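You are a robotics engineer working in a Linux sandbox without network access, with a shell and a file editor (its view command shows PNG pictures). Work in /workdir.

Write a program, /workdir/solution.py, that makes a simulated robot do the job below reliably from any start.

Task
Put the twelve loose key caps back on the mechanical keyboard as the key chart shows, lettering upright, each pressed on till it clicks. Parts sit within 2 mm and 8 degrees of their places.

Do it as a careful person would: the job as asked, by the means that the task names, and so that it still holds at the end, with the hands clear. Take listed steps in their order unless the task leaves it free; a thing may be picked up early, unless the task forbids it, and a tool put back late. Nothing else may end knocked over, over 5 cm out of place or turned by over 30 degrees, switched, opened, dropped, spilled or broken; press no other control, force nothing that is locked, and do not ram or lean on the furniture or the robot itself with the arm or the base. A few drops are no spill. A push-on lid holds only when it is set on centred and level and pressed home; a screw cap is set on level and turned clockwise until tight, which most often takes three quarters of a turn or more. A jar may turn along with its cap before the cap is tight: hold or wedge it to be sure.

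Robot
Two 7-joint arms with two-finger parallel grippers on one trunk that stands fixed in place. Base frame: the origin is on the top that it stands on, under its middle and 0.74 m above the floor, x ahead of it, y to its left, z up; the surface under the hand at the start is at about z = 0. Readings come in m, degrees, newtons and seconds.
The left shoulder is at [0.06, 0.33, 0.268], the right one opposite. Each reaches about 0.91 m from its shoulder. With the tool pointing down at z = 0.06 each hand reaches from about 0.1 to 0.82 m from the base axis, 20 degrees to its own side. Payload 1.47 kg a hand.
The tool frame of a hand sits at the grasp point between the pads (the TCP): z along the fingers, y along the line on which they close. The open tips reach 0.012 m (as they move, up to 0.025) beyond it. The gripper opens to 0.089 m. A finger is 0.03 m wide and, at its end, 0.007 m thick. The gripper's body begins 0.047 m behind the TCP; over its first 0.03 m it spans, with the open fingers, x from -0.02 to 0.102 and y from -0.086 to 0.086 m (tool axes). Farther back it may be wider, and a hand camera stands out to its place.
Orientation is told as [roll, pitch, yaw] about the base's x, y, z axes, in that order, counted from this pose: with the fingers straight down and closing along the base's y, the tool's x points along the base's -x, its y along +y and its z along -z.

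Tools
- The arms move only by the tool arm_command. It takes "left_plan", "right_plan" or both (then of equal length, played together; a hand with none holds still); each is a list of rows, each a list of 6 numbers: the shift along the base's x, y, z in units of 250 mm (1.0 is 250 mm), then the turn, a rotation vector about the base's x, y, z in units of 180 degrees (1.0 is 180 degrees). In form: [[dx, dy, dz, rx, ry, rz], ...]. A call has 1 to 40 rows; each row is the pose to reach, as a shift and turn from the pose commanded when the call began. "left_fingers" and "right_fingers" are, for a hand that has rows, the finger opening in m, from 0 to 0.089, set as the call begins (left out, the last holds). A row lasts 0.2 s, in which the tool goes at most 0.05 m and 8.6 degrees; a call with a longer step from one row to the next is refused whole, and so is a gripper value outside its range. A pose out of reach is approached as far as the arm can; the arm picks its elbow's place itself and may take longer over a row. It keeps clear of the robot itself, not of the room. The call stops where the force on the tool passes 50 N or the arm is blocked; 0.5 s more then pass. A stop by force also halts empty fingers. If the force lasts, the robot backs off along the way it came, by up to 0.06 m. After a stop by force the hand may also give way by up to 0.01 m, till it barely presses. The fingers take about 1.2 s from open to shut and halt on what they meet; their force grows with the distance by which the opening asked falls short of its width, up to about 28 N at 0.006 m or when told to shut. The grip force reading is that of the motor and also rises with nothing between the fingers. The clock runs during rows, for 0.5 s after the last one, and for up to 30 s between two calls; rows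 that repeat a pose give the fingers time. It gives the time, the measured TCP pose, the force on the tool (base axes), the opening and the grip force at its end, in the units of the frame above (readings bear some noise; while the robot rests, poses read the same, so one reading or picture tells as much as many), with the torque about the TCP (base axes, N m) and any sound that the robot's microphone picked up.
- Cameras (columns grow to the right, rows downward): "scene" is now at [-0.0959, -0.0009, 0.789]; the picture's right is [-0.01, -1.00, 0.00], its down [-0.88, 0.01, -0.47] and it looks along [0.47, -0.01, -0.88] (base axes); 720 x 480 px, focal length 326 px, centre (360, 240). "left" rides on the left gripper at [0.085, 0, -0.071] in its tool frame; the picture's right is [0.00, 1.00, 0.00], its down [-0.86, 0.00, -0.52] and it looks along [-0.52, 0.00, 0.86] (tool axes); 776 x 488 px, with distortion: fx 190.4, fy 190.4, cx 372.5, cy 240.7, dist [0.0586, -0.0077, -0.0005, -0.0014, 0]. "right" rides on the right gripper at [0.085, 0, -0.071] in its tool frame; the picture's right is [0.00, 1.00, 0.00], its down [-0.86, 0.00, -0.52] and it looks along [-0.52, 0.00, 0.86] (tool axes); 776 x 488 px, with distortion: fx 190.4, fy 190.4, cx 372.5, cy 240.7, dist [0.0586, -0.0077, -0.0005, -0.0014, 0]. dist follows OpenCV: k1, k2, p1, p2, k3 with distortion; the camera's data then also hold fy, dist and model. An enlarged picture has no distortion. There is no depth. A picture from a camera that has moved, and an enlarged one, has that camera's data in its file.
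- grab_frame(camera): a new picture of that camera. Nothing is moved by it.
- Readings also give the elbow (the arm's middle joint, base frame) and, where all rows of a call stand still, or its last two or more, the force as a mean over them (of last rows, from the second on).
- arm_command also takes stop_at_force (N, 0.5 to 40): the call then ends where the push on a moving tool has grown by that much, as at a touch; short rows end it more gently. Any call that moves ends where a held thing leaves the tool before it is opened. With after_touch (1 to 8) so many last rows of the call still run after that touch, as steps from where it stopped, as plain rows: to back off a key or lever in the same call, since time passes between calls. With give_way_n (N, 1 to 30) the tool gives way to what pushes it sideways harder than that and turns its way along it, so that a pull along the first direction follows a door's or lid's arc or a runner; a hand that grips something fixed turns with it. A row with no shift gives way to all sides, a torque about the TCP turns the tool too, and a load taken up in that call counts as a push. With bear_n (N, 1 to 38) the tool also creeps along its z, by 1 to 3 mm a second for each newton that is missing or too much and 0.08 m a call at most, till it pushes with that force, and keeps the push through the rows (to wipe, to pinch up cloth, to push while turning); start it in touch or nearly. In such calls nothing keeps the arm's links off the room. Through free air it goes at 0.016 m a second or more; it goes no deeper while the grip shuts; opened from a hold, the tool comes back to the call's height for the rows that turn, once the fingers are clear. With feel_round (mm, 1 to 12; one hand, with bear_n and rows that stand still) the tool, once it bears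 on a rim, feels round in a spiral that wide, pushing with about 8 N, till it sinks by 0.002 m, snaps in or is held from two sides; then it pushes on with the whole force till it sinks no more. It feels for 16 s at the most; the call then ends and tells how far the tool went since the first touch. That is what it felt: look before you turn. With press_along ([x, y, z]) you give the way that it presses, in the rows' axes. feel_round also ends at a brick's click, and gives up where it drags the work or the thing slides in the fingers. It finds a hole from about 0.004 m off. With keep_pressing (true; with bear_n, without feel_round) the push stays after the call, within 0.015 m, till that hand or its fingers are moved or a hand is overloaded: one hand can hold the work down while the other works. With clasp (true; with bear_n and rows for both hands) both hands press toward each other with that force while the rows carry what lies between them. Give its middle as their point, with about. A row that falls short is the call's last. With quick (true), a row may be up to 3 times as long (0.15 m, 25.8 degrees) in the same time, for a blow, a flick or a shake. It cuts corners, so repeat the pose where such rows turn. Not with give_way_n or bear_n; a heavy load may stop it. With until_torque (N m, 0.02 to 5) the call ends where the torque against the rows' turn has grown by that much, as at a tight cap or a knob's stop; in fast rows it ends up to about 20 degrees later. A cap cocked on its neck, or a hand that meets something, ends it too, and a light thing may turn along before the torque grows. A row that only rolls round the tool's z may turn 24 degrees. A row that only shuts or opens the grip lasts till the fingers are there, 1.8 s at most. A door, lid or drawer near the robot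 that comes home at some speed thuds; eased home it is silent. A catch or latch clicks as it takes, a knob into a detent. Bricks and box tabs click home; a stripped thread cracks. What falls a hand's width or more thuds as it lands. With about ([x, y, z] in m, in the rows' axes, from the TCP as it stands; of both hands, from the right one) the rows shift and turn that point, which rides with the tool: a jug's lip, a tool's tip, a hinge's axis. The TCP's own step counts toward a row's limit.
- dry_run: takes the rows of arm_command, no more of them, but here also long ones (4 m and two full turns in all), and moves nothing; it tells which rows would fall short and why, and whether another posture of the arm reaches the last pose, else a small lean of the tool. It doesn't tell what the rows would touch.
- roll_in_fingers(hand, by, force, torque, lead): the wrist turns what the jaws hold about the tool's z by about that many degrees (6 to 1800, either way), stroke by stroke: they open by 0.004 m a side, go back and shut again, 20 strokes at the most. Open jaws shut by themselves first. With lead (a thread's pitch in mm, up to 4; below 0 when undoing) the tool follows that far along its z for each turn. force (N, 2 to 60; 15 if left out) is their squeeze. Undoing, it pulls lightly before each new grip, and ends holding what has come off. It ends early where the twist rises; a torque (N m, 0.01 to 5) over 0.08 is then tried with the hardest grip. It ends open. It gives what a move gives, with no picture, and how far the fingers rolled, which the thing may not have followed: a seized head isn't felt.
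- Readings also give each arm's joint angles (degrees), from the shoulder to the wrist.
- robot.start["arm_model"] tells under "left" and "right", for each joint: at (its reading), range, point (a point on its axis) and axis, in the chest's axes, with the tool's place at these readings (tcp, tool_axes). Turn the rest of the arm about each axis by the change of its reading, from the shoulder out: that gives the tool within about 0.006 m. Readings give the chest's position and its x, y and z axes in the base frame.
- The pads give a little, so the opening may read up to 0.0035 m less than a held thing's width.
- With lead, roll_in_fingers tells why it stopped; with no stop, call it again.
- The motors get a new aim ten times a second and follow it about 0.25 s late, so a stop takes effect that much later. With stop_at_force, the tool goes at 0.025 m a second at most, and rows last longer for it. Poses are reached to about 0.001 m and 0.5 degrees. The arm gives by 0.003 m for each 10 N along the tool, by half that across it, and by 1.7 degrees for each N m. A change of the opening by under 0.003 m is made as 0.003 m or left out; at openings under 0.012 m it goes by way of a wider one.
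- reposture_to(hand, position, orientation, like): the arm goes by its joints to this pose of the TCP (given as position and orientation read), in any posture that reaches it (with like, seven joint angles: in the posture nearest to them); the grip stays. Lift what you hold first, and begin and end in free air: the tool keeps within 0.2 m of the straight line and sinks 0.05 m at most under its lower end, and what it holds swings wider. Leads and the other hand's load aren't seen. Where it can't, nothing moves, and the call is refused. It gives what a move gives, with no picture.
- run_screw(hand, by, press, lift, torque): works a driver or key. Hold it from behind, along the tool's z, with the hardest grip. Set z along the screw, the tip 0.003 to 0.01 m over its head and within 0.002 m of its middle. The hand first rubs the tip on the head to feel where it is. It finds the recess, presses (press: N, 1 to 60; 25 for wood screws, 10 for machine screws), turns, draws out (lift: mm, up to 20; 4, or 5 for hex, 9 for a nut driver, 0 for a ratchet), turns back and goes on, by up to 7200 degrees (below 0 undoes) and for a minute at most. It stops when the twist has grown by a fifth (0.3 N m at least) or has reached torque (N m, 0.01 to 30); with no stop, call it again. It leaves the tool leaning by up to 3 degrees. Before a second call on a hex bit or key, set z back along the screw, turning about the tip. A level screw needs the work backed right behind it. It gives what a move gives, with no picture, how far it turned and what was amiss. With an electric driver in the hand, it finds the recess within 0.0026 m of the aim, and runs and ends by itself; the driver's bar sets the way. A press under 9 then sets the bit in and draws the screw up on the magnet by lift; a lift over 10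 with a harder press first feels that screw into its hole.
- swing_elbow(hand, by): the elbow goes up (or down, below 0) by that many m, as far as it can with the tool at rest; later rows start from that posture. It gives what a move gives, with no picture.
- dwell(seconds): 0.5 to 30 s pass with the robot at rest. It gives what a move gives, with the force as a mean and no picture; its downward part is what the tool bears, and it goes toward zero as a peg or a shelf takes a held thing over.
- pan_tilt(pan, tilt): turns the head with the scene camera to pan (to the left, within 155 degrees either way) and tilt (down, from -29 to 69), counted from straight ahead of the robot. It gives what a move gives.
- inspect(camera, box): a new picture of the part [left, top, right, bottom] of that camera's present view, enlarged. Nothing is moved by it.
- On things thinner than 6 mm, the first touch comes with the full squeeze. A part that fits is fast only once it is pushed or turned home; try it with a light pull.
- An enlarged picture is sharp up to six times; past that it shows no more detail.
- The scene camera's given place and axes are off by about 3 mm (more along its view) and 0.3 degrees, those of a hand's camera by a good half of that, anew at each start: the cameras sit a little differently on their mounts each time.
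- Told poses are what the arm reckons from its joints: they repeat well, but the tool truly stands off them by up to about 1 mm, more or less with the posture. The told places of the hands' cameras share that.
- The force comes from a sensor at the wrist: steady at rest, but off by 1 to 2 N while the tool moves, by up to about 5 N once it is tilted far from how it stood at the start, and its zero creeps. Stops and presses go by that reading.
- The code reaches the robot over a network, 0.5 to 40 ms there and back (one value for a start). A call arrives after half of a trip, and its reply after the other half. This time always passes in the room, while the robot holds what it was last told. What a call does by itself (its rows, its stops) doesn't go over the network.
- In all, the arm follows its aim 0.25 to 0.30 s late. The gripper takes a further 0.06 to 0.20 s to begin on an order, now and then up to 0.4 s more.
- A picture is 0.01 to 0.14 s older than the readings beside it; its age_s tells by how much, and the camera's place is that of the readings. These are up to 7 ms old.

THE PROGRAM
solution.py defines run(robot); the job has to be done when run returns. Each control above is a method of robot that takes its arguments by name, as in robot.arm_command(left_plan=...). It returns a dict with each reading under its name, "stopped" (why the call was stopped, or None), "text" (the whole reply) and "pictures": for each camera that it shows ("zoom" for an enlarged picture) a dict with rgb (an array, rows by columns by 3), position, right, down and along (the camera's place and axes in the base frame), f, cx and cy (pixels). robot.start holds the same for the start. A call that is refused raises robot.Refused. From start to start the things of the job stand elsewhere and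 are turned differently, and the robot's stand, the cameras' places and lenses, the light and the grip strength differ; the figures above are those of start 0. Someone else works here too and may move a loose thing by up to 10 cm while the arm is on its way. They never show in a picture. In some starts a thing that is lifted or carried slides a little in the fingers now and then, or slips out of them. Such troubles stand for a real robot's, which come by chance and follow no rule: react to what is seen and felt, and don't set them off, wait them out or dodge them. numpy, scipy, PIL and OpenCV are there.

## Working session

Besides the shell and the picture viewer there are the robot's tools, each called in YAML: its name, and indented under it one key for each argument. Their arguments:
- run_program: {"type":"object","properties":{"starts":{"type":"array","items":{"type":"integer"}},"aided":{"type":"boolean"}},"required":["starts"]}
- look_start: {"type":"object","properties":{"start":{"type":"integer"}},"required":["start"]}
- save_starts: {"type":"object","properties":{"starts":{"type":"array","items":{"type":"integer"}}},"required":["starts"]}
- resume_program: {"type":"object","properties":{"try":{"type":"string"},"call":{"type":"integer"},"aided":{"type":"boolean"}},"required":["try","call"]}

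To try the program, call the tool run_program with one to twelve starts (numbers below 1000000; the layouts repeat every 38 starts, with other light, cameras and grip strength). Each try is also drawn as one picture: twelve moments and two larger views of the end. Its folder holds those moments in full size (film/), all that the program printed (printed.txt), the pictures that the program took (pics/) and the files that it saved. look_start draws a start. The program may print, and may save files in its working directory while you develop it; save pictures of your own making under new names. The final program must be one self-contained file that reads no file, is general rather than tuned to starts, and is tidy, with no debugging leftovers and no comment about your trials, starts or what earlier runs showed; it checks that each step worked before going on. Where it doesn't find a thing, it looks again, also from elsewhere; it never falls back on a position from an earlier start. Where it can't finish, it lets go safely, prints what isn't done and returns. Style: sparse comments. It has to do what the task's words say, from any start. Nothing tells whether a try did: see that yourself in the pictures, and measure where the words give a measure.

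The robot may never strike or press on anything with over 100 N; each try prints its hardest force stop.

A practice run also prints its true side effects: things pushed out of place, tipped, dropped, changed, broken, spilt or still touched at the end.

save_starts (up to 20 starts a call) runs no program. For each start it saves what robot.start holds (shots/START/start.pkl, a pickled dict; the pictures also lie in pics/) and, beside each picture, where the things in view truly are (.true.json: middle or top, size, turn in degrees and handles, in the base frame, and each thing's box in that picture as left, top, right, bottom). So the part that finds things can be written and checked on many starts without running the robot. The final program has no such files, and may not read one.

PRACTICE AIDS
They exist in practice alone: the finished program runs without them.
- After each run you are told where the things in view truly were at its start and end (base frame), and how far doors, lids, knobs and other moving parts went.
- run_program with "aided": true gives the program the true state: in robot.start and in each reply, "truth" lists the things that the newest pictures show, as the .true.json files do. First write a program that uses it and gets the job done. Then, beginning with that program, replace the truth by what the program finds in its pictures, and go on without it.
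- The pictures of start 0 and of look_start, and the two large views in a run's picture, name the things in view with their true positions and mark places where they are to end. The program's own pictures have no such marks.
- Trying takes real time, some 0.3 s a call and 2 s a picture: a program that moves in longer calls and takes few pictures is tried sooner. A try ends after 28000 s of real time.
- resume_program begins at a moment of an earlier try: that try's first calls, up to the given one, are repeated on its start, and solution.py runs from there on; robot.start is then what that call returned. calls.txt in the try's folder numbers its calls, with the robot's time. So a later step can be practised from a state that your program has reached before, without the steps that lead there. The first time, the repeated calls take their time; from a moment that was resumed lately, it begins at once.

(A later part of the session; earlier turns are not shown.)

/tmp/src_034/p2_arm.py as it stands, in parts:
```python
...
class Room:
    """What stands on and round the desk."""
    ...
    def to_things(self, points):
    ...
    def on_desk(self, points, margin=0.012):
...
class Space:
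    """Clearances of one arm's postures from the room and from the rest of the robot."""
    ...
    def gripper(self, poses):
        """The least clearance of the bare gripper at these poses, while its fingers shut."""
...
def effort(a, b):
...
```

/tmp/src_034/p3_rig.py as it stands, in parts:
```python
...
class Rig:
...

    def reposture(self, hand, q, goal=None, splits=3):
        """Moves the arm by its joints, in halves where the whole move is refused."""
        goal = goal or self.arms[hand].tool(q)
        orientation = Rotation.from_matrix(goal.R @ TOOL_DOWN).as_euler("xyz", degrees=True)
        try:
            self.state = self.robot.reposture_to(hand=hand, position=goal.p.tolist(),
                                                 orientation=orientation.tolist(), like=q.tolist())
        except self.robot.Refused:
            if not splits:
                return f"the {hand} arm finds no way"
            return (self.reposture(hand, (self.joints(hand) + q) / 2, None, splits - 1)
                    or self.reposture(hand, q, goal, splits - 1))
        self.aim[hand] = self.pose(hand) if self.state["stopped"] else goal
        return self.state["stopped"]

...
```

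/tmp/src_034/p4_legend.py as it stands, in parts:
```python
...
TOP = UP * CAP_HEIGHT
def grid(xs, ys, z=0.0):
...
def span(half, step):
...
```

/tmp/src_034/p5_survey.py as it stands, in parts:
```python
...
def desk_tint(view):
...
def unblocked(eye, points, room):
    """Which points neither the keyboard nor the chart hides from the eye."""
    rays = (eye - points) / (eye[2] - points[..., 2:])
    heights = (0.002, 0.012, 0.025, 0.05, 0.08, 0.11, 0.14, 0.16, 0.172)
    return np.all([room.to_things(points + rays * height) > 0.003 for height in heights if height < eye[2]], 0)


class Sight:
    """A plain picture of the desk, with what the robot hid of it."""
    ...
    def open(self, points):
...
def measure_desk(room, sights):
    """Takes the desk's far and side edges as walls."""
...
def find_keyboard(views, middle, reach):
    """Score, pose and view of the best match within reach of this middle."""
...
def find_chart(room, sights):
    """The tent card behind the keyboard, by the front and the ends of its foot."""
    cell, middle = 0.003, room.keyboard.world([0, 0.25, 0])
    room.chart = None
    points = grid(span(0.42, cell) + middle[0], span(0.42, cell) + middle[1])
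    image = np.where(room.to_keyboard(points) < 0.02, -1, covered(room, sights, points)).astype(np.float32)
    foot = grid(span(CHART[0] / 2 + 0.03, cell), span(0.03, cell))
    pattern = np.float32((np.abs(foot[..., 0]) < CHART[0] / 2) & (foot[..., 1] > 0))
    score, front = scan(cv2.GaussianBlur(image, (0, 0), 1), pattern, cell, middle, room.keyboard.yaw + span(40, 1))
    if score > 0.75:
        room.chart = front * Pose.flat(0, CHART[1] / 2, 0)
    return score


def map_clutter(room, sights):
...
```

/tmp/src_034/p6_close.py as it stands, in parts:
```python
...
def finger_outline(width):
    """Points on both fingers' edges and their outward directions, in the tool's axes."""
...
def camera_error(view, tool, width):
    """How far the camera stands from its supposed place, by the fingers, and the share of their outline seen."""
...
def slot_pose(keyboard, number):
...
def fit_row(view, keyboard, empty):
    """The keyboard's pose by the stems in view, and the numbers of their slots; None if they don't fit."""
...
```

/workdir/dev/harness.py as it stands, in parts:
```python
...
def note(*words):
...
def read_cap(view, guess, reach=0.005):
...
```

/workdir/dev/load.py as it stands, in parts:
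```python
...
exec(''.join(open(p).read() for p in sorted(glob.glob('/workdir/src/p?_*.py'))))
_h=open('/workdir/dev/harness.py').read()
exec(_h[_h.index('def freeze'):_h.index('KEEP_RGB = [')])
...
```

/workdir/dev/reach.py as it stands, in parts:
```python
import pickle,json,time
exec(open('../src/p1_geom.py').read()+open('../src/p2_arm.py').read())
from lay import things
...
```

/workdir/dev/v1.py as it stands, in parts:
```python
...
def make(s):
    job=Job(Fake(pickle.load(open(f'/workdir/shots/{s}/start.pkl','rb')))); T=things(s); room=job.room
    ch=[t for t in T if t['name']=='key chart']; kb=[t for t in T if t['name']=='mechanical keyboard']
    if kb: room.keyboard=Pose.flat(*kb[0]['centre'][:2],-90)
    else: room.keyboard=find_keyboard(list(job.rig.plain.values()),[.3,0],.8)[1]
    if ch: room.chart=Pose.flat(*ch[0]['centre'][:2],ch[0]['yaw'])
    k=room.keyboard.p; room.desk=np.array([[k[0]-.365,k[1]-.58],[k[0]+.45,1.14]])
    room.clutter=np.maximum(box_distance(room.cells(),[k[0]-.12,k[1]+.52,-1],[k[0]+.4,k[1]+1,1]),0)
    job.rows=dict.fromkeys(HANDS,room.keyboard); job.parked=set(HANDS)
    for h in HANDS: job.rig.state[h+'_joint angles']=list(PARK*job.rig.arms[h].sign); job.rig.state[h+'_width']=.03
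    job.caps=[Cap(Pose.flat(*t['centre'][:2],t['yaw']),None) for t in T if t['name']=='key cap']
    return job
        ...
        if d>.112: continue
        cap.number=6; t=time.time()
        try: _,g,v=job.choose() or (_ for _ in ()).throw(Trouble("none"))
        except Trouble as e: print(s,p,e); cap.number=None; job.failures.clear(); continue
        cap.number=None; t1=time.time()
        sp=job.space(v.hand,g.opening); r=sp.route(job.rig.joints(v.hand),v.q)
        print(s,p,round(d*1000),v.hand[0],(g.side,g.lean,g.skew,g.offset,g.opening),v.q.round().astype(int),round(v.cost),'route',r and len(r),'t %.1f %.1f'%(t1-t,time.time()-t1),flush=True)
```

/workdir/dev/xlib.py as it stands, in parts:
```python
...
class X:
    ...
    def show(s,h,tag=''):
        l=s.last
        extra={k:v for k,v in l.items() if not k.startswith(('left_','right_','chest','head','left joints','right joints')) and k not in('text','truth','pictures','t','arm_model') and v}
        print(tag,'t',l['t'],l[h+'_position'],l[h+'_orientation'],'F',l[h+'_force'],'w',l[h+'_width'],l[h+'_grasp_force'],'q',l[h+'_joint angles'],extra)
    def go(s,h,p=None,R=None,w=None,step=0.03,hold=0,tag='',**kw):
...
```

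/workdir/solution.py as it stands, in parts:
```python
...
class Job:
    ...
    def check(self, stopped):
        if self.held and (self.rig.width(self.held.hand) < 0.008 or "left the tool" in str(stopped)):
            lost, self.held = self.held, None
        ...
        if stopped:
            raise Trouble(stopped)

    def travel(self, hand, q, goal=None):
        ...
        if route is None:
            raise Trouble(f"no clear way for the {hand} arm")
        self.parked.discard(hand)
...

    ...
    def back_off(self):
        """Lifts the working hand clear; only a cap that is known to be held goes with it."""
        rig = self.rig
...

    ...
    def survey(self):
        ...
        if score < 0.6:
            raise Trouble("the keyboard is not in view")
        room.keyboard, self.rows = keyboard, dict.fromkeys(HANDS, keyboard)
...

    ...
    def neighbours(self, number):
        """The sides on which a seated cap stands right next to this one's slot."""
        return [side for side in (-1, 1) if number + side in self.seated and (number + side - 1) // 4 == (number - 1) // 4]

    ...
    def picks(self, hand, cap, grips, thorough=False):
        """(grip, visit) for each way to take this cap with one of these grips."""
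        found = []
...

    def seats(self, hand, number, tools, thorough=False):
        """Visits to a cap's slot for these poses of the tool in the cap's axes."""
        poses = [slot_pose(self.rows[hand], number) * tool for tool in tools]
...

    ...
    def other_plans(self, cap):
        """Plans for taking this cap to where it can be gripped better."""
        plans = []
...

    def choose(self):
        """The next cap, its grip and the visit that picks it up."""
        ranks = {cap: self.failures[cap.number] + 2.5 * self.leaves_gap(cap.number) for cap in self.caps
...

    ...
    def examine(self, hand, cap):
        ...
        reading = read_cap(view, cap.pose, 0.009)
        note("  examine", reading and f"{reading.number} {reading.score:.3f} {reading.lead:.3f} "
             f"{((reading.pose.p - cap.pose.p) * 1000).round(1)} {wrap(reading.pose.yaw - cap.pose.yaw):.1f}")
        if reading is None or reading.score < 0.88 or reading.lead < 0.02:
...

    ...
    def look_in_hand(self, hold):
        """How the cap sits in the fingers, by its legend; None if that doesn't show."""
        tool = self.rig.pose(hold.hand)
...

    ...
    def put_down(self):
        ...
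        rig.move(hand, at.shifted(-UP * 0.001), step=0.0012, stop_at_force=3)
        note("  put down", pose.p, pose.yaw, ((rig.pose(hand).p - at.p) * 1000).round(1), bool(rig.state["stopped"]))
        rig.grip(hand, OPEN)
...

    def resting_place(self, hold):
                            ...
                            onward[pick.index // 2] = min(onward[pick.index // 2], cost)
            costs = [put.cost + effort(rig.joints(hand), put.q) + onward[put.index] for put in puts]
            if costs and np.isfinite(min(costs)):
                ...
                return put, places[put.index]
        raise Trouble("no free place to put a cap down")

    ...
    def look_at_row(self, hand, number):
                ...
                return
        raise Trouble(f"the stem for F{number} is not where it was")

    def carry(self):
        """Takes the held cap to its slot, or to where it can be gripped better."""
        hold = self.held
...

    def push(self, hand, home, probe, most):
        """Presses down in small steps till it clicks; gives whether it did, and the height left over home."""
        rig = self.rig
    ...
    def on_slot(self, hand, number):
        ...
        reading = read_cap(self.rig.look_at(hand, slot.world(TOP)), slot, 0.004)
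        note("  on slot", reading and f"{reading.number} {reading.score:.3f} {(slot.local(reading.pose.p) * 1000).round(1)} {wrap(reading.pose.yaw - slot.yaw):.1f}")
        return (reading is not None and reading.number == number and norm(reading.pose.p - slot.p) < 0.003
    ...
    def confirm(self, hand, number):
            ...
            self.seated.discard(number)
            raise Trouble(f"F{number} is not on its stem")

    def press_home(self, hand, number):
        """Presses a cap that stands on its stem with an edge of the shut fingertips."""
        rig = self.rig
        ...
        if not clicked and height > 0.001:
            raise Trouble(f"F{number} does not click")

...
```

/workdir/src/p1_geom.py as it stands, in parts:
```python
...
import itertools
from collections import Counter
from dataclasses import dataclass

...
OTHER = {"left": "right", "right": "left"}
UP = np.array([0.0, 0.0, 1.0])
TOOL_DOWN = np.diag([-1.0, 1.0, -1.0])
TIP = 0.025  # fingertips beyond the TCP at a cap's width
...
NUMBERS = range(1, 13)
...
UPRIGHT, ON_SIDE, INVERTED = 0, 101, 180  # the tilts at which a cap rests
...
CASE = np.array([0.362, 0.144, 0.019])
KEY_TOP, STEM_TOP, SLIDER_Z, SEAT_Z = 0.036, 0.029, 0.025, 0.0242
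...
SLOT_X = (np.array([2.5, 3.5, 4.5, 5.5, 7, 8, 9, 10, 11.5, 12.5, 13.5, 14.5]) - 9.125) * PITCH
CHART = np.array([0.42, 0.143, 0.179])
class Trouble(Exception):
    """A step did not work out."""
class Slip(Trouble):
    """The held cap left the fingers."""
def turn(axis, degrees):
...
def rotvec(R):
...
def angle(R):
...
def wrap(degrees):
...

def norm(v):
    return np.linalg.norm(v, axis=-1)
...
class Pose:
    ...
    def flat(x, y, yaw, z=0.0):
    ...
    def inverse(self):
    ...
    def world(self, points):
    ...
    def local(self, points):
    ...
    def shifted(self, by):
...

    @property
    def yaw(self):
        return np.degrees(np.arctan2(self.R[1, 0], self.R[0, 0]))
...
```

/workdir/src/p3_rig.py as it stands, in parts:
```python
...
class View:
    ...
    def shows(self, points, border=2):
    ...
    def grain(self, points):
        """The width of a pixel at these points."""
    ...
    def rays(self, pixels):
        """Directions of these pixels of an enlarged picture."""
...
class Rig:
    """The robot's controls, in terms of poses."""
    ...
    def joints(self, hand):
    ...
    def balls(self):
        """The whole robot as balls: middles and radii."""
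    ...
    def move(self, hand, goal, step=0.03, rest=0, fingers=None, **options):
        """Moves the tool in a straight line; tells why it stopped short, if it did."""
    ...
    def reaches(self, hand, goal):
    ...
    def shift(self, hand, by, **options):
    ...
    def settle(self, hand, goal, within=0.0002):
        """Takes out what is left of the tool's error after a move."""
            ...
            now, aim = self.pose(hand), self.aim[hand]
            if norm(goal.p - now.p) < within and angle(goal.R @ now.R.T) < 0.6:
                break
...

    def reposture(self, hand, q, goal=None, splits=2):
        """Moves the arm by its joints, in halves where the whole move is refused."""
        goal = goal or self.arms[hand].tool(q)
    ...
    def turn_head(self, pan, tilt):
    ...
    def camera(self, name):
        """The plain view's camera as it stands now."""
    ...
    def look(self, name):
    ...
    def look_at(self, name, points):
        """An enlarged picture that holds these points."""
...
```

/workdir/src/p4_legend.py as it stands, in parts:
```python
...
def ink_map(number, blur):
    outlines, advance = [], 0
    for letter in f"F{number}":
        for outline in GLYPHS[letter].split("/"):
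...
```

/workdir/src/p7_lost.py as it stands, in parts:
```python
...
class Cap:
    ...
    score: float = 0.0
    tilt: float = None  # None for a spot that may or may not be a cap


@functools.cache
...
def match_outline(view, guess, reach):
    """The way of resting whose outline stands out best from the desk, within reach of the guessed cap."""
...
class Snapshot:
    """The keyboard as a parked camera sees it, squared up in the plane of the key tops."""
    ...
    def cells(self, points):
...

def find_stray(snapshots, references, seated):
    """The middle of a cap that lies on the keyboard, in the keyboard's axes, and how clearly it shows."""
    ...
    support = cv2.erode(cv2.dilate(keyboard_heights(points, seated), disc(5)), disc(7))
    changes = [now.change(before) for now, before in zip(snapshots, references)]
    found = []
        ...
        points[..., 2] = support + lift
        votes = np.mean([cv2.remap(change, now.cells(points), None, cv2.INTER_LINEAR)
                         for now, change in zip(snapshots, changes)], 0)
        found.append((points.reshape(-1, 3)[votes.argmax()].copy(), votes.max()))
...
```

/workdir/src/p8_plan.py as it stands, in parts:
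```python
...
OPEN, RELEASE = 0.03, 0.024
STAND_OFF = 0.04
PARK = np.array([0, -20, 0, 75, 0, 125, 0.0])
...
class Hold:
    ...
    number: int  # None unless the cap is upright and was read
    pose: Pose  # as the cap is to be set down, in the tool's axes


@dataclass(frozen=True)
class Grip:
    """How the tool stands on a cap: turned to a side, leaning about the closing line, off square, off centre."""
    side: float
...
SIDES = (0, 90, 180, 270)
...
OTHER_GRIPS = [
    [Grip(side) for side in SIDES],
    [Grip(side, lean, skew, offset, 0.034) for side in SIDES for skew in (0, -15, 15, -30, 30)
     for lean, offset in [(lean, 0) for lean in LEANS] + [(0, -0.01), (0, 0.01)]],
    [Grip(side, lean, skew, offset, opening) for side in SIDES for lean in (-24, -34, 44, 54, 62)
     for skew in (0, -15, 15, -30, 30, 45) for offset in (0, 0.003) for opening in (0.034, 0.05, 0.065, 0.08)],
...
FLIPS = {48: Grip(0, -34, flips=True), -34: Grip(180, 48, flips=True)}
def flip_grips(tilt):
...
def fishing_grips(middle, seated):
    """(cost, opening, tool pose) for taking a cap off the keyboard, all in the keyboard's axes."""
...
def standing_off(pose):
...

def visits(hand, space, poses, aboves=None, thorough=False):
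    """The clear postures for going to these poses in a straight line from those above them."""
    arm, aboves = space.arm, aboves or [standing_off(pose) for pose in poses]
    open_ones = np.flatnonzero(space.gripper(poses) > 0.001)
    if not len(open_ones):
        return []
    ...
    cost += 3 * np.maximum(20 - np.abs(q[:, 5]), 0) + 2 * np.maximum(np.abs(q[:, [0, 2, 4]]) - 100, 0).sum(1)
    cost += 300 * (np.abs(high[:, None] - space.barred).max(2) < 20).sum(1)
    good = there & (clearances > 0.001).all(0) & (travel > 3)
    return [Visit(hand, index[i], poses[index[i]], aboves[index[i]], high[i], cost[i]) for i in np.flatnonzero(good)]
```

```bash
cd /workdir; cat > src/p9_job.py <<'EOF'


# ---------------------------------------------------------------- the job

CAMERAS = ("scene",) + HANDS
NUDGES = np.array([(0, 0, 0), (1.4, 0, 0), (-1.4, 0, 0), (0, 1.4, 0), (0, -1.4, 0), (2.6, 0, 0), (-2.6, 0, 0)]) / 1000
ON_STEM = 0.0036  # a cap that stays higher than this over its seat has missed the stem
EMPTY = 0.005  # shut fingers that stand closer than this hold nothing
LIKELY = 0.5  # an outline that matches better than this is taken for a cap
MOST_STEPS, MOST_TROUBLES, MOST_ROUNDS, MOST_TRIES = 300, 40, 3, 15


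class Job:
    def __init__(self, robot):
        self.rig, self.room = Rig(robot), Room()
        self.caps, self.seated, self.held = [], set(), None
        self.tints, self.calibration = {}, dict.fromkeys(HANDS, 0.0)
        self.parked, self.visit, self.barred = set(), None, []
        self.stale, self.surveyed = True, None
        self.references, self.stray, self.fished = {}, None, 0
        self.dismissed, self.lookouts, self.rounds, self.loss = [], [], 0, None

    # -- moving about

    def parking(self, hand):
        return PARK * self.rig.arms[hand].sign

    def space(self, hand, width, but=None, planned=True):
        """What this arm has to keep clear of: for a plan, the other arm counts as parked."""
        rig, other = self.rig, OTHER[hand]
        body = rig.body(other, self.parking(other) if planned else rig.joints(other))
        caps = [cap.pose.world(TOP / 2) for cap in self.caps if cap is not but and cap.score > LIKELY]
        return Space(rig.arms[hand], self.room, width, body, caps, laden=not planned and self.holds(hand),
                     barred=[visit.q for visit in self.barred if visit.hand == hand])

    def holds(self, hand):
        return self.held is not None and self.held.hand == hand

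    def check(self, stopped):
        if self.held and stopped:
            self.rig.grip(self.held.hand, 0)
        if self.held and self.rig.width(self.held.hand) < EMPTY:
            self.loss, self.held = self.rig.pose(self.held.hand).p, None
            note("  DROP at", self.loss, stopped, self.rig.state.get("heard"))
            raise Slip("a cap slipped out of the fingers")
        if stopped:
            raise Trouble(stopped)

    def travel(self, hand, q, goal=None):
        rig, arm = self.rig, self.rig.arms[hand]
        route = self.space(hand, rig.width(hand), planned=False).route(rig.joints(hand), q)
        if route is None:
            raise Trouble(f"no clear way for the {hand} arm")
        self.parked.discard(hand)
        legs = [leg for a, b in zip([rig.joints(hand)] + route, route) for leg in arm.legs(a, b)]
        for leg in legs:
            self.check(rig.reposture(hand, leg, goal if leg is legs[-1] else None))
        note("  travel", hand, len(route), len(legs), "off", np.abs(rig.joints(hand) - q).max().round(1), "t", rig.state["t"])

    def park(self, hand):
        if hand not in self.parked:
            self.travel(hand, self.parking(hand))
            self.parked.add(hand)

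    def approach(self, visit):
        self.park(OTHER[visit.hand])
        self.visit = visit
        self.travel(visit.hand, visit.q, visit.above)
        if not self.rig.reaches(visit.hand, visit.goal):
            raise Trouble(f"the {visit.hand} hand cannot go on from there")

    def nearest(self, options):
        return min(options, key=lambda visit: visit.cost + effort(self.rig.joints(visit.hand), visit.q))

    def open_to(self, hand, opening):
        if abs(self.rig.width(hand) - opening) > 0.002:
            self.rig.grip(hand, opening)

    def back_off(self):
        """Lifts the working hand clear; only a cap that is known to be held goes with it."""
        rig = self.rig
        for hand in set(HANDS) - self.parked:
            if not self.holds(hand) and rig.width(hand) > EMPTY:
                rig.grip(hand, max(RELEASE, rig.width(hand) + 0.004 * (rig.width(hand) < OPEN - 0.002)))
            tool = rig.pose(hand)
            clear = self.room.to_things(tool.world(UP * TIP)) > 0.025 and tool.world(UP * TIP)[2] > 0.025
            if not clear:
                rig.move(hand, standing_off(tool), step=0.008, stop_at_force=6)
            if not self.holds(hand):
                self.open_to(hand, OPEN)

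    # -- looking round

    def sight(self, name):
        view = self.rig.look(name)
        if name not in self.tints:
            self.tints[name] = desk_tint(view)
        return Sight(view, self.tints[name], self.rig.balls())

    def calibrate(self, hand):
        rig = self.rig
        tool, width = rig.pose(hand), rig.width(hand)
        if self.calibration[hand] < 0.95 and width < 0.04:
            error, share = camera_error(rig.look_at(hand, tool.world(finger_outline(width)[0])), tool, width)
            if share > max(self.calibration[hand], 0.6):
                rig.mounts[hand].p += error @ tool.R
                self.calibration[hand] = share
                note("  mount", hand, rig.mounts[hand].p * 1000, share)

    def begin(self):
        rig = self.rig
        rig.turn_head(0, 62)
        for hand in HANDS:
            self.check(rig.shift(hand, UP * max(0.36 - rig.pose(hand).p[2], 0), rest=4, fingers=OPEN))
        measure_desk(self.room, [self.sight("scene")])

    def survey(self):
        """Maps the desk with all cameras, the arms parked."""
        room = self.room
        for hand in HANDS:
            self.park(hand)
            self.open_to(hand, OPEN)
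            self.calibrate(hand)
        sights = {name: self.sight(name) for name in CAMERAS}
        everywhere = list(sights.values())
        measure_desk(room, everywhere)
        score, keyboard, _ = find_keyboard([sight.view for sight in everywhere], [0.3, 0], 0.8)
        if score < 0.6:
            self.rig.turn_head(*np.random.default_rng().uniform([-30, 45], [30, 69]))
            raise Trouble("the keyboard is not in view")
        if self.surveyed is None or not keyboard.near(self.surveyed, 0.003, 1):
            room.keyboard = self.surveyed = keyboard
        find_chart(room, everywhere)
        map_clutter(room, everywhere)
        self.read_spots(sights)
        note("survey", score, keyboard.p, keyboard.yaw, room.chart is not None, sorted((c.number or 0, round(float(c.score), 2)) for c in self.caps))
        self.watch_keyboard()
        self.stale = False

    def read_spots(self, sights):
        """Brings the list of caps up to date with these sights, reading each in an enlarged picture."""
        def bare(point):
            return any(sight.bare(grid(span(0.006, 0.003), span(0.006, 0.003)) + point) for sight in sights.values())

        self.caps = [cap for cap in self.caps if not bare(cap.pose.world(TOP / 2))]
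        spots = {name: sight.spots(self.room) for name, sight in sights.items()}
        for point in np.concatenate(list(spots.values())):
            known = self.dismissed + [cap.pose.p for cap in self.caps]
            if not any(norm(point[:2] - other[:2]) < 0.016 for other in known) and not bare(point):
                self.caps.append(Cap(Pose.flat(*point[:2], 0)))
        for name, sight in sights.items():
            views = []
            for cap in self.caps:
                middle = cap.pose.world(TOP)
                shown = (norm(spots[name] - middle) < 0.016).any() and sight.view.grain(middle) < 0.0052
                if cap.score > 0.93 or not shown:
                    continue
                around = grid(span(0.016, 0.016), span(0.016, 0.016)) + middle
                view = next((view for view in views if view.shows(around).all()), None)
                if view is None:
                    views.append(view := self.rig.look_at(name, around))
                reading = read_cap(view, Pose.flat(*middle[:2], 0), 0.008)
                if reading:
                    self.identify(cap, reading, min(reading.score + min(reading.lead, 0.04), 1))
                if cap.tilt is None:
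                    cap.score = max(cap.score, min(match_outline(view, cap, 0.008).score, 0.7))

    def identify(self, cap, reading, score):
        """Takes a reading for this cap, unless there is a better one of it or of that number."""
        rivals = [other for other in self.caps if other is cap or other.number == reading.number]
        if reading.number in self.seated or any(other.score > score for other in rivals):
            return
        for other in rivals:
            other.number, other.tilt, other.score = None, None, 0.7
        cap.pose, cap.number, cap.tilt, cap.score = reading.pose, reading.number, UPRIGHT, score

    def unaccounted(self):
        return len(NUMBERS) - len(self.seated) - sum(cap.tilt is not None for cap in self.caps)

    def watch_keyboard(self):
        """Looks for a cap on the keyboard, by what has changed since all caps were accounted for."""
        keyboard, rig = self.room.keyboard, self.rig
        corners = keyboard.world(grid(span(0.19, 0.19), span(0.08, 0.08), KEY_TOP))
        snapshots = {name: Snapshot(rig.look_at(name, corners), keyboard, self.seated)
                     for name in CAMERAS if rig.camera(name).shows(corners).all()}
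        pairs = [(snapshots[name], self.references[name]) for name in snapshots if name in self.references]
        self.stray = None
        if not pairs or self.unaccounted() <= 0:
            self.references = snapshots
        elif self.fished < MOST_TRIES:
            middle, vote = find_stray(pairs, self.seated)
            note("  stray", middle, vote, list(snapshots))
            self.stray = middle if vote > 0.2 else None

    def search(self):
        """Looks over the desk from the next lookout; when none is left, everything is looked at afresh."""
        room = self.room
        while self.lookouts:
            point = self.lookouts.pop(0)
            poses = [Pose(point, Grip(side).tool().R) for side in SIDES]
            if options := [visit for hand in HANDS for visit in visits(hand, self.space(hand, OPEN), poses)]:
                visit = self.nearest(options)
                note("lookout", point, visit.hand)
                self.approach(visit)
                self.read_spots({visit.hand: self.sight(visit.hand)})
                note("  sees", sorted((c.number or 0, round(float(c.score), 2)) for c in self.caps))
                return
        points = room.cells()[::32, ::32].reshape(-1, 3) + np.append(np.random.default_rng().uniform(0, 0.16, 2), 0.22)
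        points = points[room.on_desk(points, 0.05)]
        middle = room.keyboard.world([0, CASE[1] / 2, 0]) if self.loss is None else self.loss
        self.lookouts = list(points[np.argsort(norm(points - middle))])
        self.caps, self.dismissed, self.stale = [], [], True
        self.rounds += 1

    # -- choosing what to do

    def neighbours(self, number):
        """The sides on which a seated cap stands right next to this one's slot."""
        return [side for side in (-1, 1) if number + side in self.seated and group(number + side) == group(number)]

    def leaves_gap(self, number):
        return not self.neighbours(number) and any(group(other) == group(number) for other in self.seated)

    def useful_grips(self, number, tilt):
        """Grips for seating a cap, in which the wide pads keep off a seated neighbour, or for rolling it over."""
        if number:
            return [Grip(side, offset=sign * 0.005 * sum(self.neighbours(number))) for side, sign in ((0, 1), (180, -1))]
        return flip_grips(tilt) if tilt else []

    def picks(self, hand, cap, grips, thorough=False):
        """(grip, visit) for each way to take this cap with one of these grips."""
        found = []
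        for opening in {grip.opening for grip in grips}:
            alike = [grip for grip in grips if grip.opening == opening]
            poses = [cap.pose * grip.tool() for grip in alike]
            eyes = np.array([standing_off(pose).world(self.rig.mounts[hand].p) for pose in poses])
            in_view = unblocked(eyes, cap.pose.world(TOP / 2), self.room)
            for visit in visits(hand, self.space(hand, opening, but=cap), poses, thorough=thorough):
                visit.cost += 400 * (not in_view[visit.index])
                found.append((alike[visit.index], visit))
        return found

    def seats(self, hand, number, tools):
        """Visits to a cap's slot for these poses of the tool in the cap's axes."""
        poses = [(slot_pose(self.room.keyboard, number) * tool).shifted(UP * 0.012) for tool in tools]
        return visits(hand, self.space(hand, RELEASE), poses, rise=STAND_OFF - 0.012)

    def direct_plans(self, hand, cap):
        """(cost, cap, grip, visit) for taking this cap straight to its slot, or for rolling it over."""
        grips, start = self.useful_grips(cap.number, cap.tilt), self.rig.joints(hand)
        picks = self.picks(hand, cap, grips)
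        seats = self.seats(hand, cap.number, [grip.tool() for grip in grips]) if picks and cap.number else None
        return [(pick.cost + onward_cost(pick, pick.index, seats) + 0.5 * effort(start, pick.q)
                 + 120 * (hand in self.parked), cap, grip, pick) for grip, pick in picks]

    def other_plans(self, cap):
        """Plans for taking this cap to where it can be gripped better."""
        plans = []
        for level, (grips, enough) in enumerate(zip(OTHER_GRIPS, (200, 450, np.inf))):
            plans += [(visit.cost + grip.cost + 0.3 * effort(self.rig.joints(hand), visit.q), cap, grip, visit)
                      for hand in HANDS for grip, visit in self.picks(hand, cap, grips, level > 0)]
            if any(plan[0] < enough for plan in plans):
                break
        if not plans:
            cap.tries += MOST_TRIES // 3
        return plans

    def rank(self, cap):
        """Fallen caps come first, doubtful spots last; a cap that makes trouble waits for the others."""
        if cap.number:
            first = 2.5 * self.leaves_gap(cap.number)
        elif cap.tilt is not None:
            first = -2
        else:
            first = -1 if cap.score > LIKELY and self.unaccounted() > 0 else 6 - cap.score
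        return first + cap.tries // 4

    def choose(self):
        """The next cap, its grip and the visit that picks it up."""
        ranks = {cap: self.rank(cap) for cap in self.caps if cap.tries < MOST_TRIES}
        for rank in sorted(set(ranks.values())):
            caps = [cap for cap in ranks if ranks[cap] == rank]
            plans = [plan for cap in caps for hand in HANDS for plan in self.direct_plans(hand, cap) if plan[0] < 700]
            for cap in caps:
                plans = plans or self.other_plans(cap)
            if plans:
                return min(plans, key=lambda plan: plan[0])[1:]
        return None

    # -- picking up and putting down

    def examine(self, hand, cap):
        """Finds out from just above what lies there, and how; false if nothing does."""
        def legible(reading):
            return reading and (reading.score > 0.88 and reading.lead > 0.02
                                or reading.score > 0.8 and reading.number == cap.number)

        view = self.rig.look_at(hand, cap.pose.world(TOP))
        reading = read_cap(view, cap.pose, 0.009)
        if not legible(reading):
            outline = match_outline(view, cap, 0.018)
            note("  outline", outline.tilt, round(float(outline.score), 2), ((outline.pose.p - cap.pose.p) * 1000).round(1), round(outline.pose.yaw))
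            if outline.score < LIKELY:
                return False
            reading = read_cap(view, outline.pose, 0.004)
            if not legible(reading):
                cap.pose, cap.number, cap.tilt, cap.score, reading = outline.pose, None, outline.tilt, 1, None
        if reading:
            note("  examine", f"{reading.number} {reading.score:.3f} {reading.lead:.3f} "
                 f"{((reading.pose.p - cap.pose.p) * 1000).round(1)} {wrap(reading.pose.yaw - cap.pose.yaw):.1f}")
            self.identify(cap, reading, 1)
        self.caps = [other for other in self.caps if other is cap or norm(other.pose.p - cap.pose.p) > 0.014]
        return True

    def pick(self, cap, grip, visit):
        """Takes the cap if it lies as planned; otherwise it stays, to be planned for anew."""
        rig, hand, expected = self.rig, visit.hand, (cap.number, cap.tilt)
        cap.tries += 1
        self.open_to(hand, grip.opening)
        self.approach(visit)
        self.calibrate(hand)
        if not self.examine(hand, cap):
            self.caps.remove(cap)
            self.dismissed.append(cap.pose.p)
            if cap.tilt is not None:
                raise Trouble("a cap is not where it was")
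            return
        at = cap.pose * grip.tool()
        if ((cap.number, cap.tilt) != expected or not at.near(visit.goal, 0.008, 10)
                or self.space(hand, grip.opening, but=cap).gripper([at])[0] < -0.0015):
            return
        self.grasp(hand, at, -at.R[:, 2])
        if grip.flips:
            pose = FLIPS[grip.lean].tool().inverse()
        else:
            pose = rig.pose(hand).inverse() * (cap.pose * Pose.flat(0, 0, grip.skew))
        hold = Hold(hand, cap.number, pose, cap.tries)
        if cap.number and (seen := self.look_in_hand(hold)):
            hold.pose, hold.square = seen, abs(seen.R[1, 1]) > 0.99 and seen.R[2, 2] < -0.99
        self.caps.remove(cap)
        self.lift(hold, standing_off(at))

    def grasp(self, hand, at, outward):
        rig, near = self.rig, at.shifted(0.02 * outward)
        self.check(rig.move(hand, near, step=0.012))
        self.check(rig.settle(hand, near, 0.0005))
        touched = rig.shift(hand, at.p - near.p, step=0.004, stop_at_force=6)
        if touched and norm(rig.pose(hand).p - at.p) > 0.0025:
            raise Trouble(touched)
        if not touched:
            self.check(rig.settle(hand, at, 0.0005))
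        rig.grip(hand, 0)
        note("  gripped", rig.width(hand), rig.state[hand + "_grasp_force"], ((rig.pose(hand).p - at.p) * 1000).round(1), bool(touched))
        if not EMPTY < rig.width(hand) < 0.027:
            raise Trouble("no cap is between the fingers")

    def lift(self, hold, goal):
        """Lifts what the fingers hold, unless it is fast."""
        stopped = self.rig.move(hold.hand, goal, step=0.005, stop_at_force=8)
        if not stopped or "left the tool" in stopped:
            self.held = hold
        self.check(stopped)

    def fish(self):
        """Takes a stray cap off the keyboard, or presses it home if it stands on its own stem."""
        keyboard, middle = self.room.keyboard, self.stray
        self.stray, self.fished = None, self.fished + 1
        grips = fishing_grips(middle, self.seated)
        poses = [(keyboard * tool).shifted(UP * 0.02) for _, _, tool in grips]
        options = [visit for hand in HANDS for visit in visits(hand, self.space(hand, 0.038), poses, rise=0.03)]
        for visit in options:
            visit.cost += grips[visit.index][0]
        if not options:
            raise Trouble("a cap on the keyboard is out of reach")
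        visit = self.nearest(options)
        hand, (_, opening, tool) = visit.hand, grips[visit.index]
        note("fish", middle, hand, opening, tool.p, rotvec(tool.R @ TOOL_DOWN).round(), round(grips[visit.index][0]), round(visit.cost))
        self.open_to(hand, opening)
        self.approach(visit)
        number = int(np.abs(SLOT_X - middle[0]).argmin()) + 1
        if self.fished % 2 and number not in self.seated and self.on_slot(hand, number):
            self.press_home(hand, number)
        else:
            self.grasp(hand, keyboard * tool, UP)
            under = Pose(keyboard.world(middle) - UP * 0.007, visit.goal.R @ TOOL_DOWN)
            self.lift(Hold(hand, None, (keyboard * tool).inverse() * Pose.flat(*under.p[:2], under.yaw, under.p[2])),
                      visit.above)

    def look_in_hand(self, hold):
        """How the cap sits in the fingers, by its legend; None if that doesn't show."""
        tool = self.rig.pose(hold.hand)
        guess = tool * hold.pose
        reading = read_cap(self.rig.look_at(hold.hand, guess.world(TOP)), guess, 0.007)
        note("  in hand", *([reading.number, round(reading.score, 3), "p", (tool.local(reading.pose.p) * 1000).round(1),
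             "r", rotvec(tool.R.T @ reading.pose.R @ hold.pose.R.T).round(1)[2]] if reading else []), "w", self.rig.width(hold.hand))
        if reading is None or reading.score < 0.8 or reading.number != hold.number:
            return None
        return tool.inverse() * reading.pose

    def put_down(self):
        rig, hold, hand = self.rig, self.held, self.held.hand
        visit, place = self.resting_place(hold)
        self.approach(visit)
        self.check(rig.move(hand, visit.goal.shifted(UP * 0.02), step=0.012))
        self.let_go(visit.goal.shifted(-UP * 0.008))
        note("  put down", place.p, place.yaw, ((rig.pose(hand).p - visit.goal.p) * 1000).round(1))
        self.caps.append(Cap(place, hold.number, 0.7, UPRIGHT if hold.number else None, hold.tries))
        self.check(rig.move(hand, visit.above, step=0.01))

    def let_go(self, lowest):
        """Lowers the held cap till it has twice been felt to rest, and opens the fingers."""
        for _ in range(2):
            self.rig.move(self.held.hand, lowest, step=0.0015, stop_at_force=3)
        self.rig.grip(self.held.hand, OPEN)
        self.held = None

    def resting_place(self, hold):
        """A free place on the desk from which the held cap can go straight to its slot, or be rolled over."""
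        rig, room, hand = self.rig, self.room, hold.hand
        points = room.cells()[::6, ::6].reshape(-1, 3)
        free = room.on_desk(points, 0.08) & (room.to_things(points) > 0.05) & (norm(points) > 0.15)
        for other, distance in ([(cap.pose.p, 0.05) for cap in self.caps]
                                + [(arm.shoulder * [1, 1, 0], 0.2) for arm in rig.arms.values()]):
            free &= norm(points - other) > distance
        points = points[free]
        goal = slot_pose(room.keyboard, hold.number).p if hold.number else room.keyboard.p
        points = points[np.argsort(norm(points - rig.pose(hand).p) + 0.7 * norm(points - goal))]
        tools = [grip.tool() for grip in self.useful_grips(hold.number, ON_SIDE)]
        seats = {taker: hold.number and self.seats(taker, hold.number, tools) for taker in HANDS}
        for batch in np.array_split(points[:160], 20):
            places = [Pose.flat(*point[:2], yaw) for point in batch[::2] for yaw in range(0, 360, 30)]
            puts = visits(hand, self.space(hand, OPEN), [place * hold.pose.inverse() for place in places],
                          rise=STAND_OFF, thorough=hold.pose.R[2, 2] > -0.9)
            onward = np.full(len(places), np.inf)
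            for taker in HANDS:
                for pick in visits(taker, self.space(taker, OPEN), [place * tool for place in places for tool in tools]):
                    index, grip = divmod(pick.index, len(tools))
                    cost = pick.cost + onward_cost(pick, grip, seats[taker]) + 100 * (taker != hand)
                    onward[index] = min(onward[index], cost)
            costs = [put.cost + effort(rig.joints(hand), put.q) + 2 * onward[put.index] for put in puts]
            if costs and np.isfinite(min(costs)):
                put = puts[np.argmin(costs)]
                return put, places[put.index]
        raise Trouble("no free place to put a cap down")

    # -- seating

    def carry(self):
        """Takes the held cap to its slot, or to where it can be gripped better."""
        hold = self.held
        if hold.square and (seats := self.seats(hold.hand, hold.number, [hold.pose.inverse()])):
            self.approach(self.nearest(seats))
            hold.square = False
            self.seat()
        else:
            self.put_down()

    def look_at_row(self, hand, number):
        """Refines the keyboard's pose by the stems round this slot."""
        rig, room = self.rig, self.room
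        for _ in range(3):
            stem = slot_pose(room.keyboard, number).p
            below = np.r_[rig.camera(hand).eye.p[:2], SLIDER_Z]
            view = rig.look_at(hand, [stem + 0.2 * (stem - below), below + 0.3 * (below - stem)])
            fit = fit_row(view, room.keyboard, set(NUMBERS) - self.seated)
            if fit is None or number not in fit[1]:
                break
            note("  row", sorted(map(int, fit[1])), ((slot_pose(fit[0], number).p - stem) * 1000).round(1), round(fit[0].p[2] * 1000, 1), round(fit[0].yaw, 2))
            room.keyboard = fit[0]
            if norm(slot_pose(room.keyboard, number).p - stem) < 0.0015:
                return
        raise Trouble(f"the stem for F{number} is not where it was")

    def seat(self):
        """Sets the held cap on its stem; it stays in the hand if it has slid or finds no stem."""
        rig, hold, hand = self.rig, self.held, self.held.hand
        offset = hold.pose.inverse().p[0]
        rubbed = sum(side * offset > -0.004 for side in self.neighbours(hold.number))
        for nudge in NUDGES:
            self.look_at_row(hand, hold.number)
            slot = slot_pose(self.room.keyboard, hold.number)
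            home = slot.shifted(slot.R @ nudge) * hold.pose.inverse()
            self.check(rig.move(hand, home.shifted(UP * 0.02), step=0.012))
            self.check(rig.settle(hand, home.shifted(UP * 0.02), 0.0005))
            seen = self.look_in_hand(hold)
            steady = seen is not None and seen.near(hold.pose, 0.0008, 3)
            note("  seat", hold.number, "nb", self.neighbours(hold.number), "rubbed", rubbed, "nudge", nudge[:2] * 1000, steady)
            clicked, height = self.push(hand, home, 7 + 9 * rubbed, 30) if steady else (False, np.inf)
            if clicked or -0.004 < height < ON_STEM:
                rig.grip(hand, RELEASE)
                self.held = None
                self.check(rig.move(hand, home.shifted(UP * STAND_OFF), step=0.01))
                return self.confirm(hand, hold.number) if clicked else self.press_home(hand, hold.number)
            self.check(rig.move(hand, home.shifted(UP * STAND_OFF), step=0.006, stop_at_force=5))
            if not steady:
                break

    def push(self, hand, home, probe, most):
        """Presses down in small steps till it clicks; gives whether it did, and the height left over home."""
        rig = self.rig
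        start = home.shifted(UP * 0.009)
        self.check(rig.shift(hand, start.p - rig.pose(hand).p, step=0.004, stop_at_force=5))
        self.check(rig.settle(hand, start, 0.0003))
        zero, clicked = rig.force(hand), False
        for _ in range(24):
            force, off = rig.force(hand) - zero, rig.pose(hand).p - home.p
            note("    ", clicked, (off * 1000).round(1), force.round(1), rig.width(hand))
            if clicked or force[2] > (probe if off[2] > ON_STEM else most) or off[2] < -0.004:
                break
            aside = 0.0001 * force if force[2] > 2 else -0.6 * off
            stopped = rig.shift(hand, np.r_[aside[:2], -0.0015], step=0.001, rest=1)
            clicked = "snap" in str(rig.state.get("heard"))
            if stopped:
                break
        rig.move(hand, rig.pose(hand), step=0.003)
        return clicked, off[2]

    def on_slot(self, hand, number):
        """Whether this cap stands upright on its stem, home or not."""
        slot = slot_pose(self.room.keyboard, number).shifted(UP * 0.001)
        reading = read_cap(self.rig.look_at(hand, slot.world(TOP)), slot, 0.005)
        note("  on slot", reading and f"{reading.number} {reading.score:.3f} {(slot.local(reading.pose.p) * 1000).round(1)} {wrap(reading.pose.yaw - slot.yaw):.1f}")
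        return reading is not None and reading.number == number and reading.pose.near(slot, 0.0035, 8)

    def confirm(self, hand, number):
        if not self.on_slot(hand, number):
            raise Trouble(f"F{number} is not on its stem")
        self.seated.add(number)
        self.caps = [cap for cap in self.caps if cap.number != number]
        self.barred = []

    def press_home(self, hand, number):
        """Presses a cap that stands on its stem with an edge of the shut fingertips."""
        rig = self.rig
        turns = [turn("z", side) @ TOOL_DOWN @ turn("y", lean) for side in (0, 180) for lean in (10, -10)]
        tools = [Pose(TOP - R @ [-0.0145 * np.sign(R[2, 0]), 0, TIP - 0.0007], R) for R in turns]
        options = self.seats(hand, number, tools)
        if not options or not self.on_slot(hand, number):
            raise Trouble(f"F{number} cannot be pressed home")
        visit = self.nearest(options)
        rig.grip(hand, 0)
        self.approach(visit)
        clicked, height = self.push(hand, slot_pose(self.room.keyboard, number) * tools[visit.index], 12, 41)
        self.check(rig.move(hand, visit.above, step=0.01))
        rig.grip(hand, OPEN)
        if not clicked and height > 0.001:
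            raise Trouble(f"F{number} does not click")
        self.confirm(hand, number)

    # -- the whole job

    def step(self):
        if self.room.desk is None:
            self.begin()
        elif self.held:
            self.carry()
        elif self.stale:
            self.survey()
        elif self.stray is not None:
            self.fish()
        elif plan := self.choose():
            note(f"F{plan[0].number}", plan[0].tilt, plan[0].pose.p, round(plan[0].pose.yaw), *vars(plan[1]).values(), plan[2].hand, plan[2].q.round(), round(plan[2].cost))
            self.pick(*plan)
        else:
            self.search()

    def attempt(self, action, *arguments):
        """Runs an action; after trouble the hand backs off and the desk is due to be surveyed."""
        self.visit = None
        try:
            action(*arguments)
            return True
        except (Trouble, self.rig.robot.Refused) as trouble:
            print(trouble)
            if isinstance(trouble, Slip):
                self.dismissed, self.lookouts, self.rounds = [], [], 0
            elif self.visit:
                self.barred.append(self.visit)
        self.stale = True
        self.back_off()
        return False

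    def finish(self):
        if self.held and not self.attempt(self.put_down) and self.held:
            hand = self.held.hand
            self.let_go(self.rig.pose(hand).shifted(-UP * self.rig.pose(hand).p[2]))
            self.back_off()
        for hand in HANDS:
            self.attempt(self.park, hand)
        missing = ", ".join(f"F{number}" for number in NUMBERS if number not in self.seated)
        print(f"Not done: {missing} not on the keyboard." if missing else "All twelve caps are on.")

    def run(self):
        troubles = 0
        for _ in range(MOST_STEPS):
            if len(self.seated) == len(NUMBERS) or troubles > MOST_TROUBLES or self.rounds > MOST_ROUNDS:
                break
            troubles += not self.attempt(self.step)
        self.finish()


def run(robot):
    Job(robot).run()
EOF
python3 - <<'EOF'
import re
def sub(f,a,b):
    s=open(f).read(); assert s.count(a)==1,(f,a,s.count(a)); open(f,'w').write(s.replace(a,b))
sub('src/p1_geom.py','from collections import Counter\n','')
sub('src/p1_geom.py','''    @property
    def yaw(self):''','''    def near(self, other, distance, degrees):
        return norm(self.p - other.p) < distance and angle(self.R @ other.R.T) < degrees

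    @property
    def yaw(self):''')
sub('src/p1_geom.py','''def norm(v):''','''def group(number):
    """Which block of four a key of the F row belongs to."""
    return (number - 1) // 4


def norm(v):''')
sub('src/p3_rig.py','if norm(goal.p - now.p) < within and angle(goal.R @ now.R.T) < 0.6:','if now.near(goal, within, 0.6):')
sub('src/p5_survey.py','''    rays = (eye - points) / (eye[2] - points[..., 2:])
    heights = (0.002, 0.012, 0.025, 0.05, 0.08, 0.11, 0.14, 0.16, 0.172)
    return np.all([room.to_things(points + rays * height) > 0.003 for height in heights if height < eye[2]], 0)''',
'''    rays = eye - points
    heights = (0.002, 0.012, 0.025, 0.05, 0.08, 0.11, 0.14, 0.16, 0.172)
    return np.all([room.to_things(points + rays * np.minimum(height / rays[..., 2:], 1)) > 0.003
                   for height in heights], 0)''')
sub('src/p5_survey.py','''        room.chart = front * Pose.flat(0, CHART[1] / 2, 0)
    return score
''','''        room.chart = front * Pose.flat(0, CHART[1] / 2, 0)
''')
sub('src/p7_lost.py','''may or may not be a cap
''','''may or may not be a cap
    tries: int = 0
''')
sub('src/p7_lost.py','def find_stray(snapshots, references, seated):','def find_stray(pairs, seated):')
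sub('src/p7_lost.py','''[now.change(before) for now, before in zip(snapshots, references)]''','''[(now, now.change(before)) for now, before in pairs]''')
sub('src/p7_lost.py','''        votes = np.mean([cv2.remap(change, now.cells(points), None, cv2.INTER_LINEAR)
                         for now, change in zip(snapshots, changes)], 0)''','''        votes = np.mean([cv2.remap(change, now.cells(points), None, cv2.INTER_LINEAR) for now, change in changes], 0)''')
sub('src/p8_plan.py','''in the tool's axes


@dataclass(frozen''','''in the tool's axes
    tries: int = 0
    square: bool = False  # fit to be seated


@dataclass(frozen''')
sub('src/p8_plan.py','''def visits(hand, space, poses, aboves=None, thorough=False):
    """The clear postures for going to these poses in a straight line from those above them."""
    arm, aboves = space.arm, aboves or [standing_off(pose) for pose in poses]
    open_ones = np.flatnonzero(space.gripper(poses) > 0.001)
''','''def onward_cost(pick, index, seats):
    """The cost of going on from a pick to a seat with the grip of this index; seats is None where none is sought."""
    if seats is None:
        return 0
    return min((seat.cost + effort(pick.q, seat.q) for seat in seats if seat.index == index), default=np.inf)


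def visits(hand, space, poses, rise=None, thorough=False):
    """The clear postures for going to these poses in a straight line: along the tool, or down by the rise."""
    arm, aboves = space.arm, [pose.shifted(UP * rise) if rise else standing_off(pose) for pose in poses]
    open_ones = np.flatnonzero(space.gripper(poses) > 0.001) if poses else []
''')
sub('src/p8_plan.py','''    cost += 300 * (np.abs(high[:, None] - space.barred).max(2) < 20).sum(1)
    good = there & (clearances > 0.001).all(0) & (travel > 3)
''','''    failed = (np.abs(high[:, None] - space.barred).max(2) < 20).sum(1)
    cost += 300 * failed
    good = there & (clearances > 0.001).all(0) & (travel > 3) & (failed < 3)
''')
sub('src/p9_job.py','+ 2 * onward[put.index]','+ onward[put.index]')
sub('dev/harness.py','''splits=3):
    if splits < 3:''','''splits=2):
    if splits < 2:''')
EOF
sed -i 's/job.rows=dict.fromkeys(HANDS,room.keyboard); //; s/Cap(Pose.flat(\*t\[.centre.\]\[:2\],t\[.yaw.\]),None)/Cap(Pose.flat(*t["centre"][:2],t["yaw"]),None,1,0,99)/; s/cap.number=6; t=/cap.number=6; cap.tries=0; t=/; s/job.failures.clear()/cap.tries=99/; s/cap.number=None; t1=/cap.number=None; cap.tries=99; t1=/; s/job.space(v.hand,g.opening)/job.space(v.hand,g.opening,planned=False)/' dev/v1.py
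sh build.sh; python3 dev/v1.py 0 5 8 12 25 27 30 32 34 35
```

```text
1981 lines
0 [ 0.126 -0.268] 91 l (90, -24, -30, 0, 0.034) [ 33  37  47 117 -21  21 147] 109 route 2 t 0.2 0.4
0 [ 0.052 -0.219] 111 l (270, -24, 0, 0, 0.034) [ 46  26  46 128 -71  27 -99] 33 route 5 t 0.8 1.4
5 [ 0.02  -0.227] 110 l (180, -24, 0, 0, 0.034) [  57   23   35  128  -64   18 -113] 48 route 3 t 0.7 1.5
5 [ 0.031 -0.087] 102 l (270, -12, -15, 0, 0.034) [ 38  15  50 134  -1  42  65] 67 route 1 t 0.8 0.0
5 [-0.009  0.245] 109 r (270, 24, 0, 0, 0.034) [ 56  27  37 125 -56  14  42] 167 route 6 t 0.7 2.5
5 [0.04  0.255] none
5 [ 0.143 -0.282] 96 l (0, -24, 0, 0, 0.034) [ 52  36  25 103  14  37  97] 41 route 1 t 0.3 0.0
8 [-0.041 -0.064] 86 r (270, -24, 0, 0, 0.034) [ 99  11  49 150 126 -41 145] 129 route 6 t 0.3 1.4
8 [0.016 0.084] 96 r (0, -12, 0, 0, 0.034) [ 34  26  61 127 -21  52  46] 202 route 2 t 0.7 0.4
12 [ 0.105 -0.255] 87 l (0, 44, 0, 0, 0.034) [  73   23    5  124   93   27 -129] 93 route 1 t 0.2 0.0
12 [-0.032  0.274] 108 l (270, 62, 0, 0, 0.034) [ 48 -36 124 140  15  83 153] 155 route 5 t 0.2 1.1
25 [0.152 0.313] 94 r (180, -24, 0, 0, 0.034) [55 48 25 81  7 54 85] 91 route 1 t 0.2 0.0
27 [ 0.062 -0.242] 88 l (0, -34, 0, 0, 0.034) [  91   34  -24  114  -99  -36 -113] 100 route 4 t 0.3 0.8
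30 [ 0.152 -0.337] 92 l (0, -24, 30, 0.003, 0.034) [ 77  76 -23  24  43  94  57] 106 route 2 t 0.9 0.6
30 [ 0.098 -0.249] 89 l (180, -34, 0, 0, 0.034) [  84   31  -17  116  -97  -27 -109] 33 route 2 t 0.3 0.5
32 [0.068 0.039] 88 r (90, 34, -15, 0, 0.034) [  29   27   47  123    4   63 -139] 54 route 1 t 0.2 0.0
34 [ 0.048 -0.402] 73 r (0, 62, 0, 0.003, 0.034) [-36  30 -53 145  16  82 159] 129 route 3 t 0.8 0.9
35 [ 0.041 -0.404] 76 r (270, 62, 15, 0, 0.034) [-35  30 -53 145  15  82 159] 103 route 1 t 0.1 0.0
35 [ 0.088 -0.236] 98 l (0, -34, 0, 0, 0.034) [  77   27   -8  123  -91  -21 -116] 15 route 1 t 0.5 0.0
```

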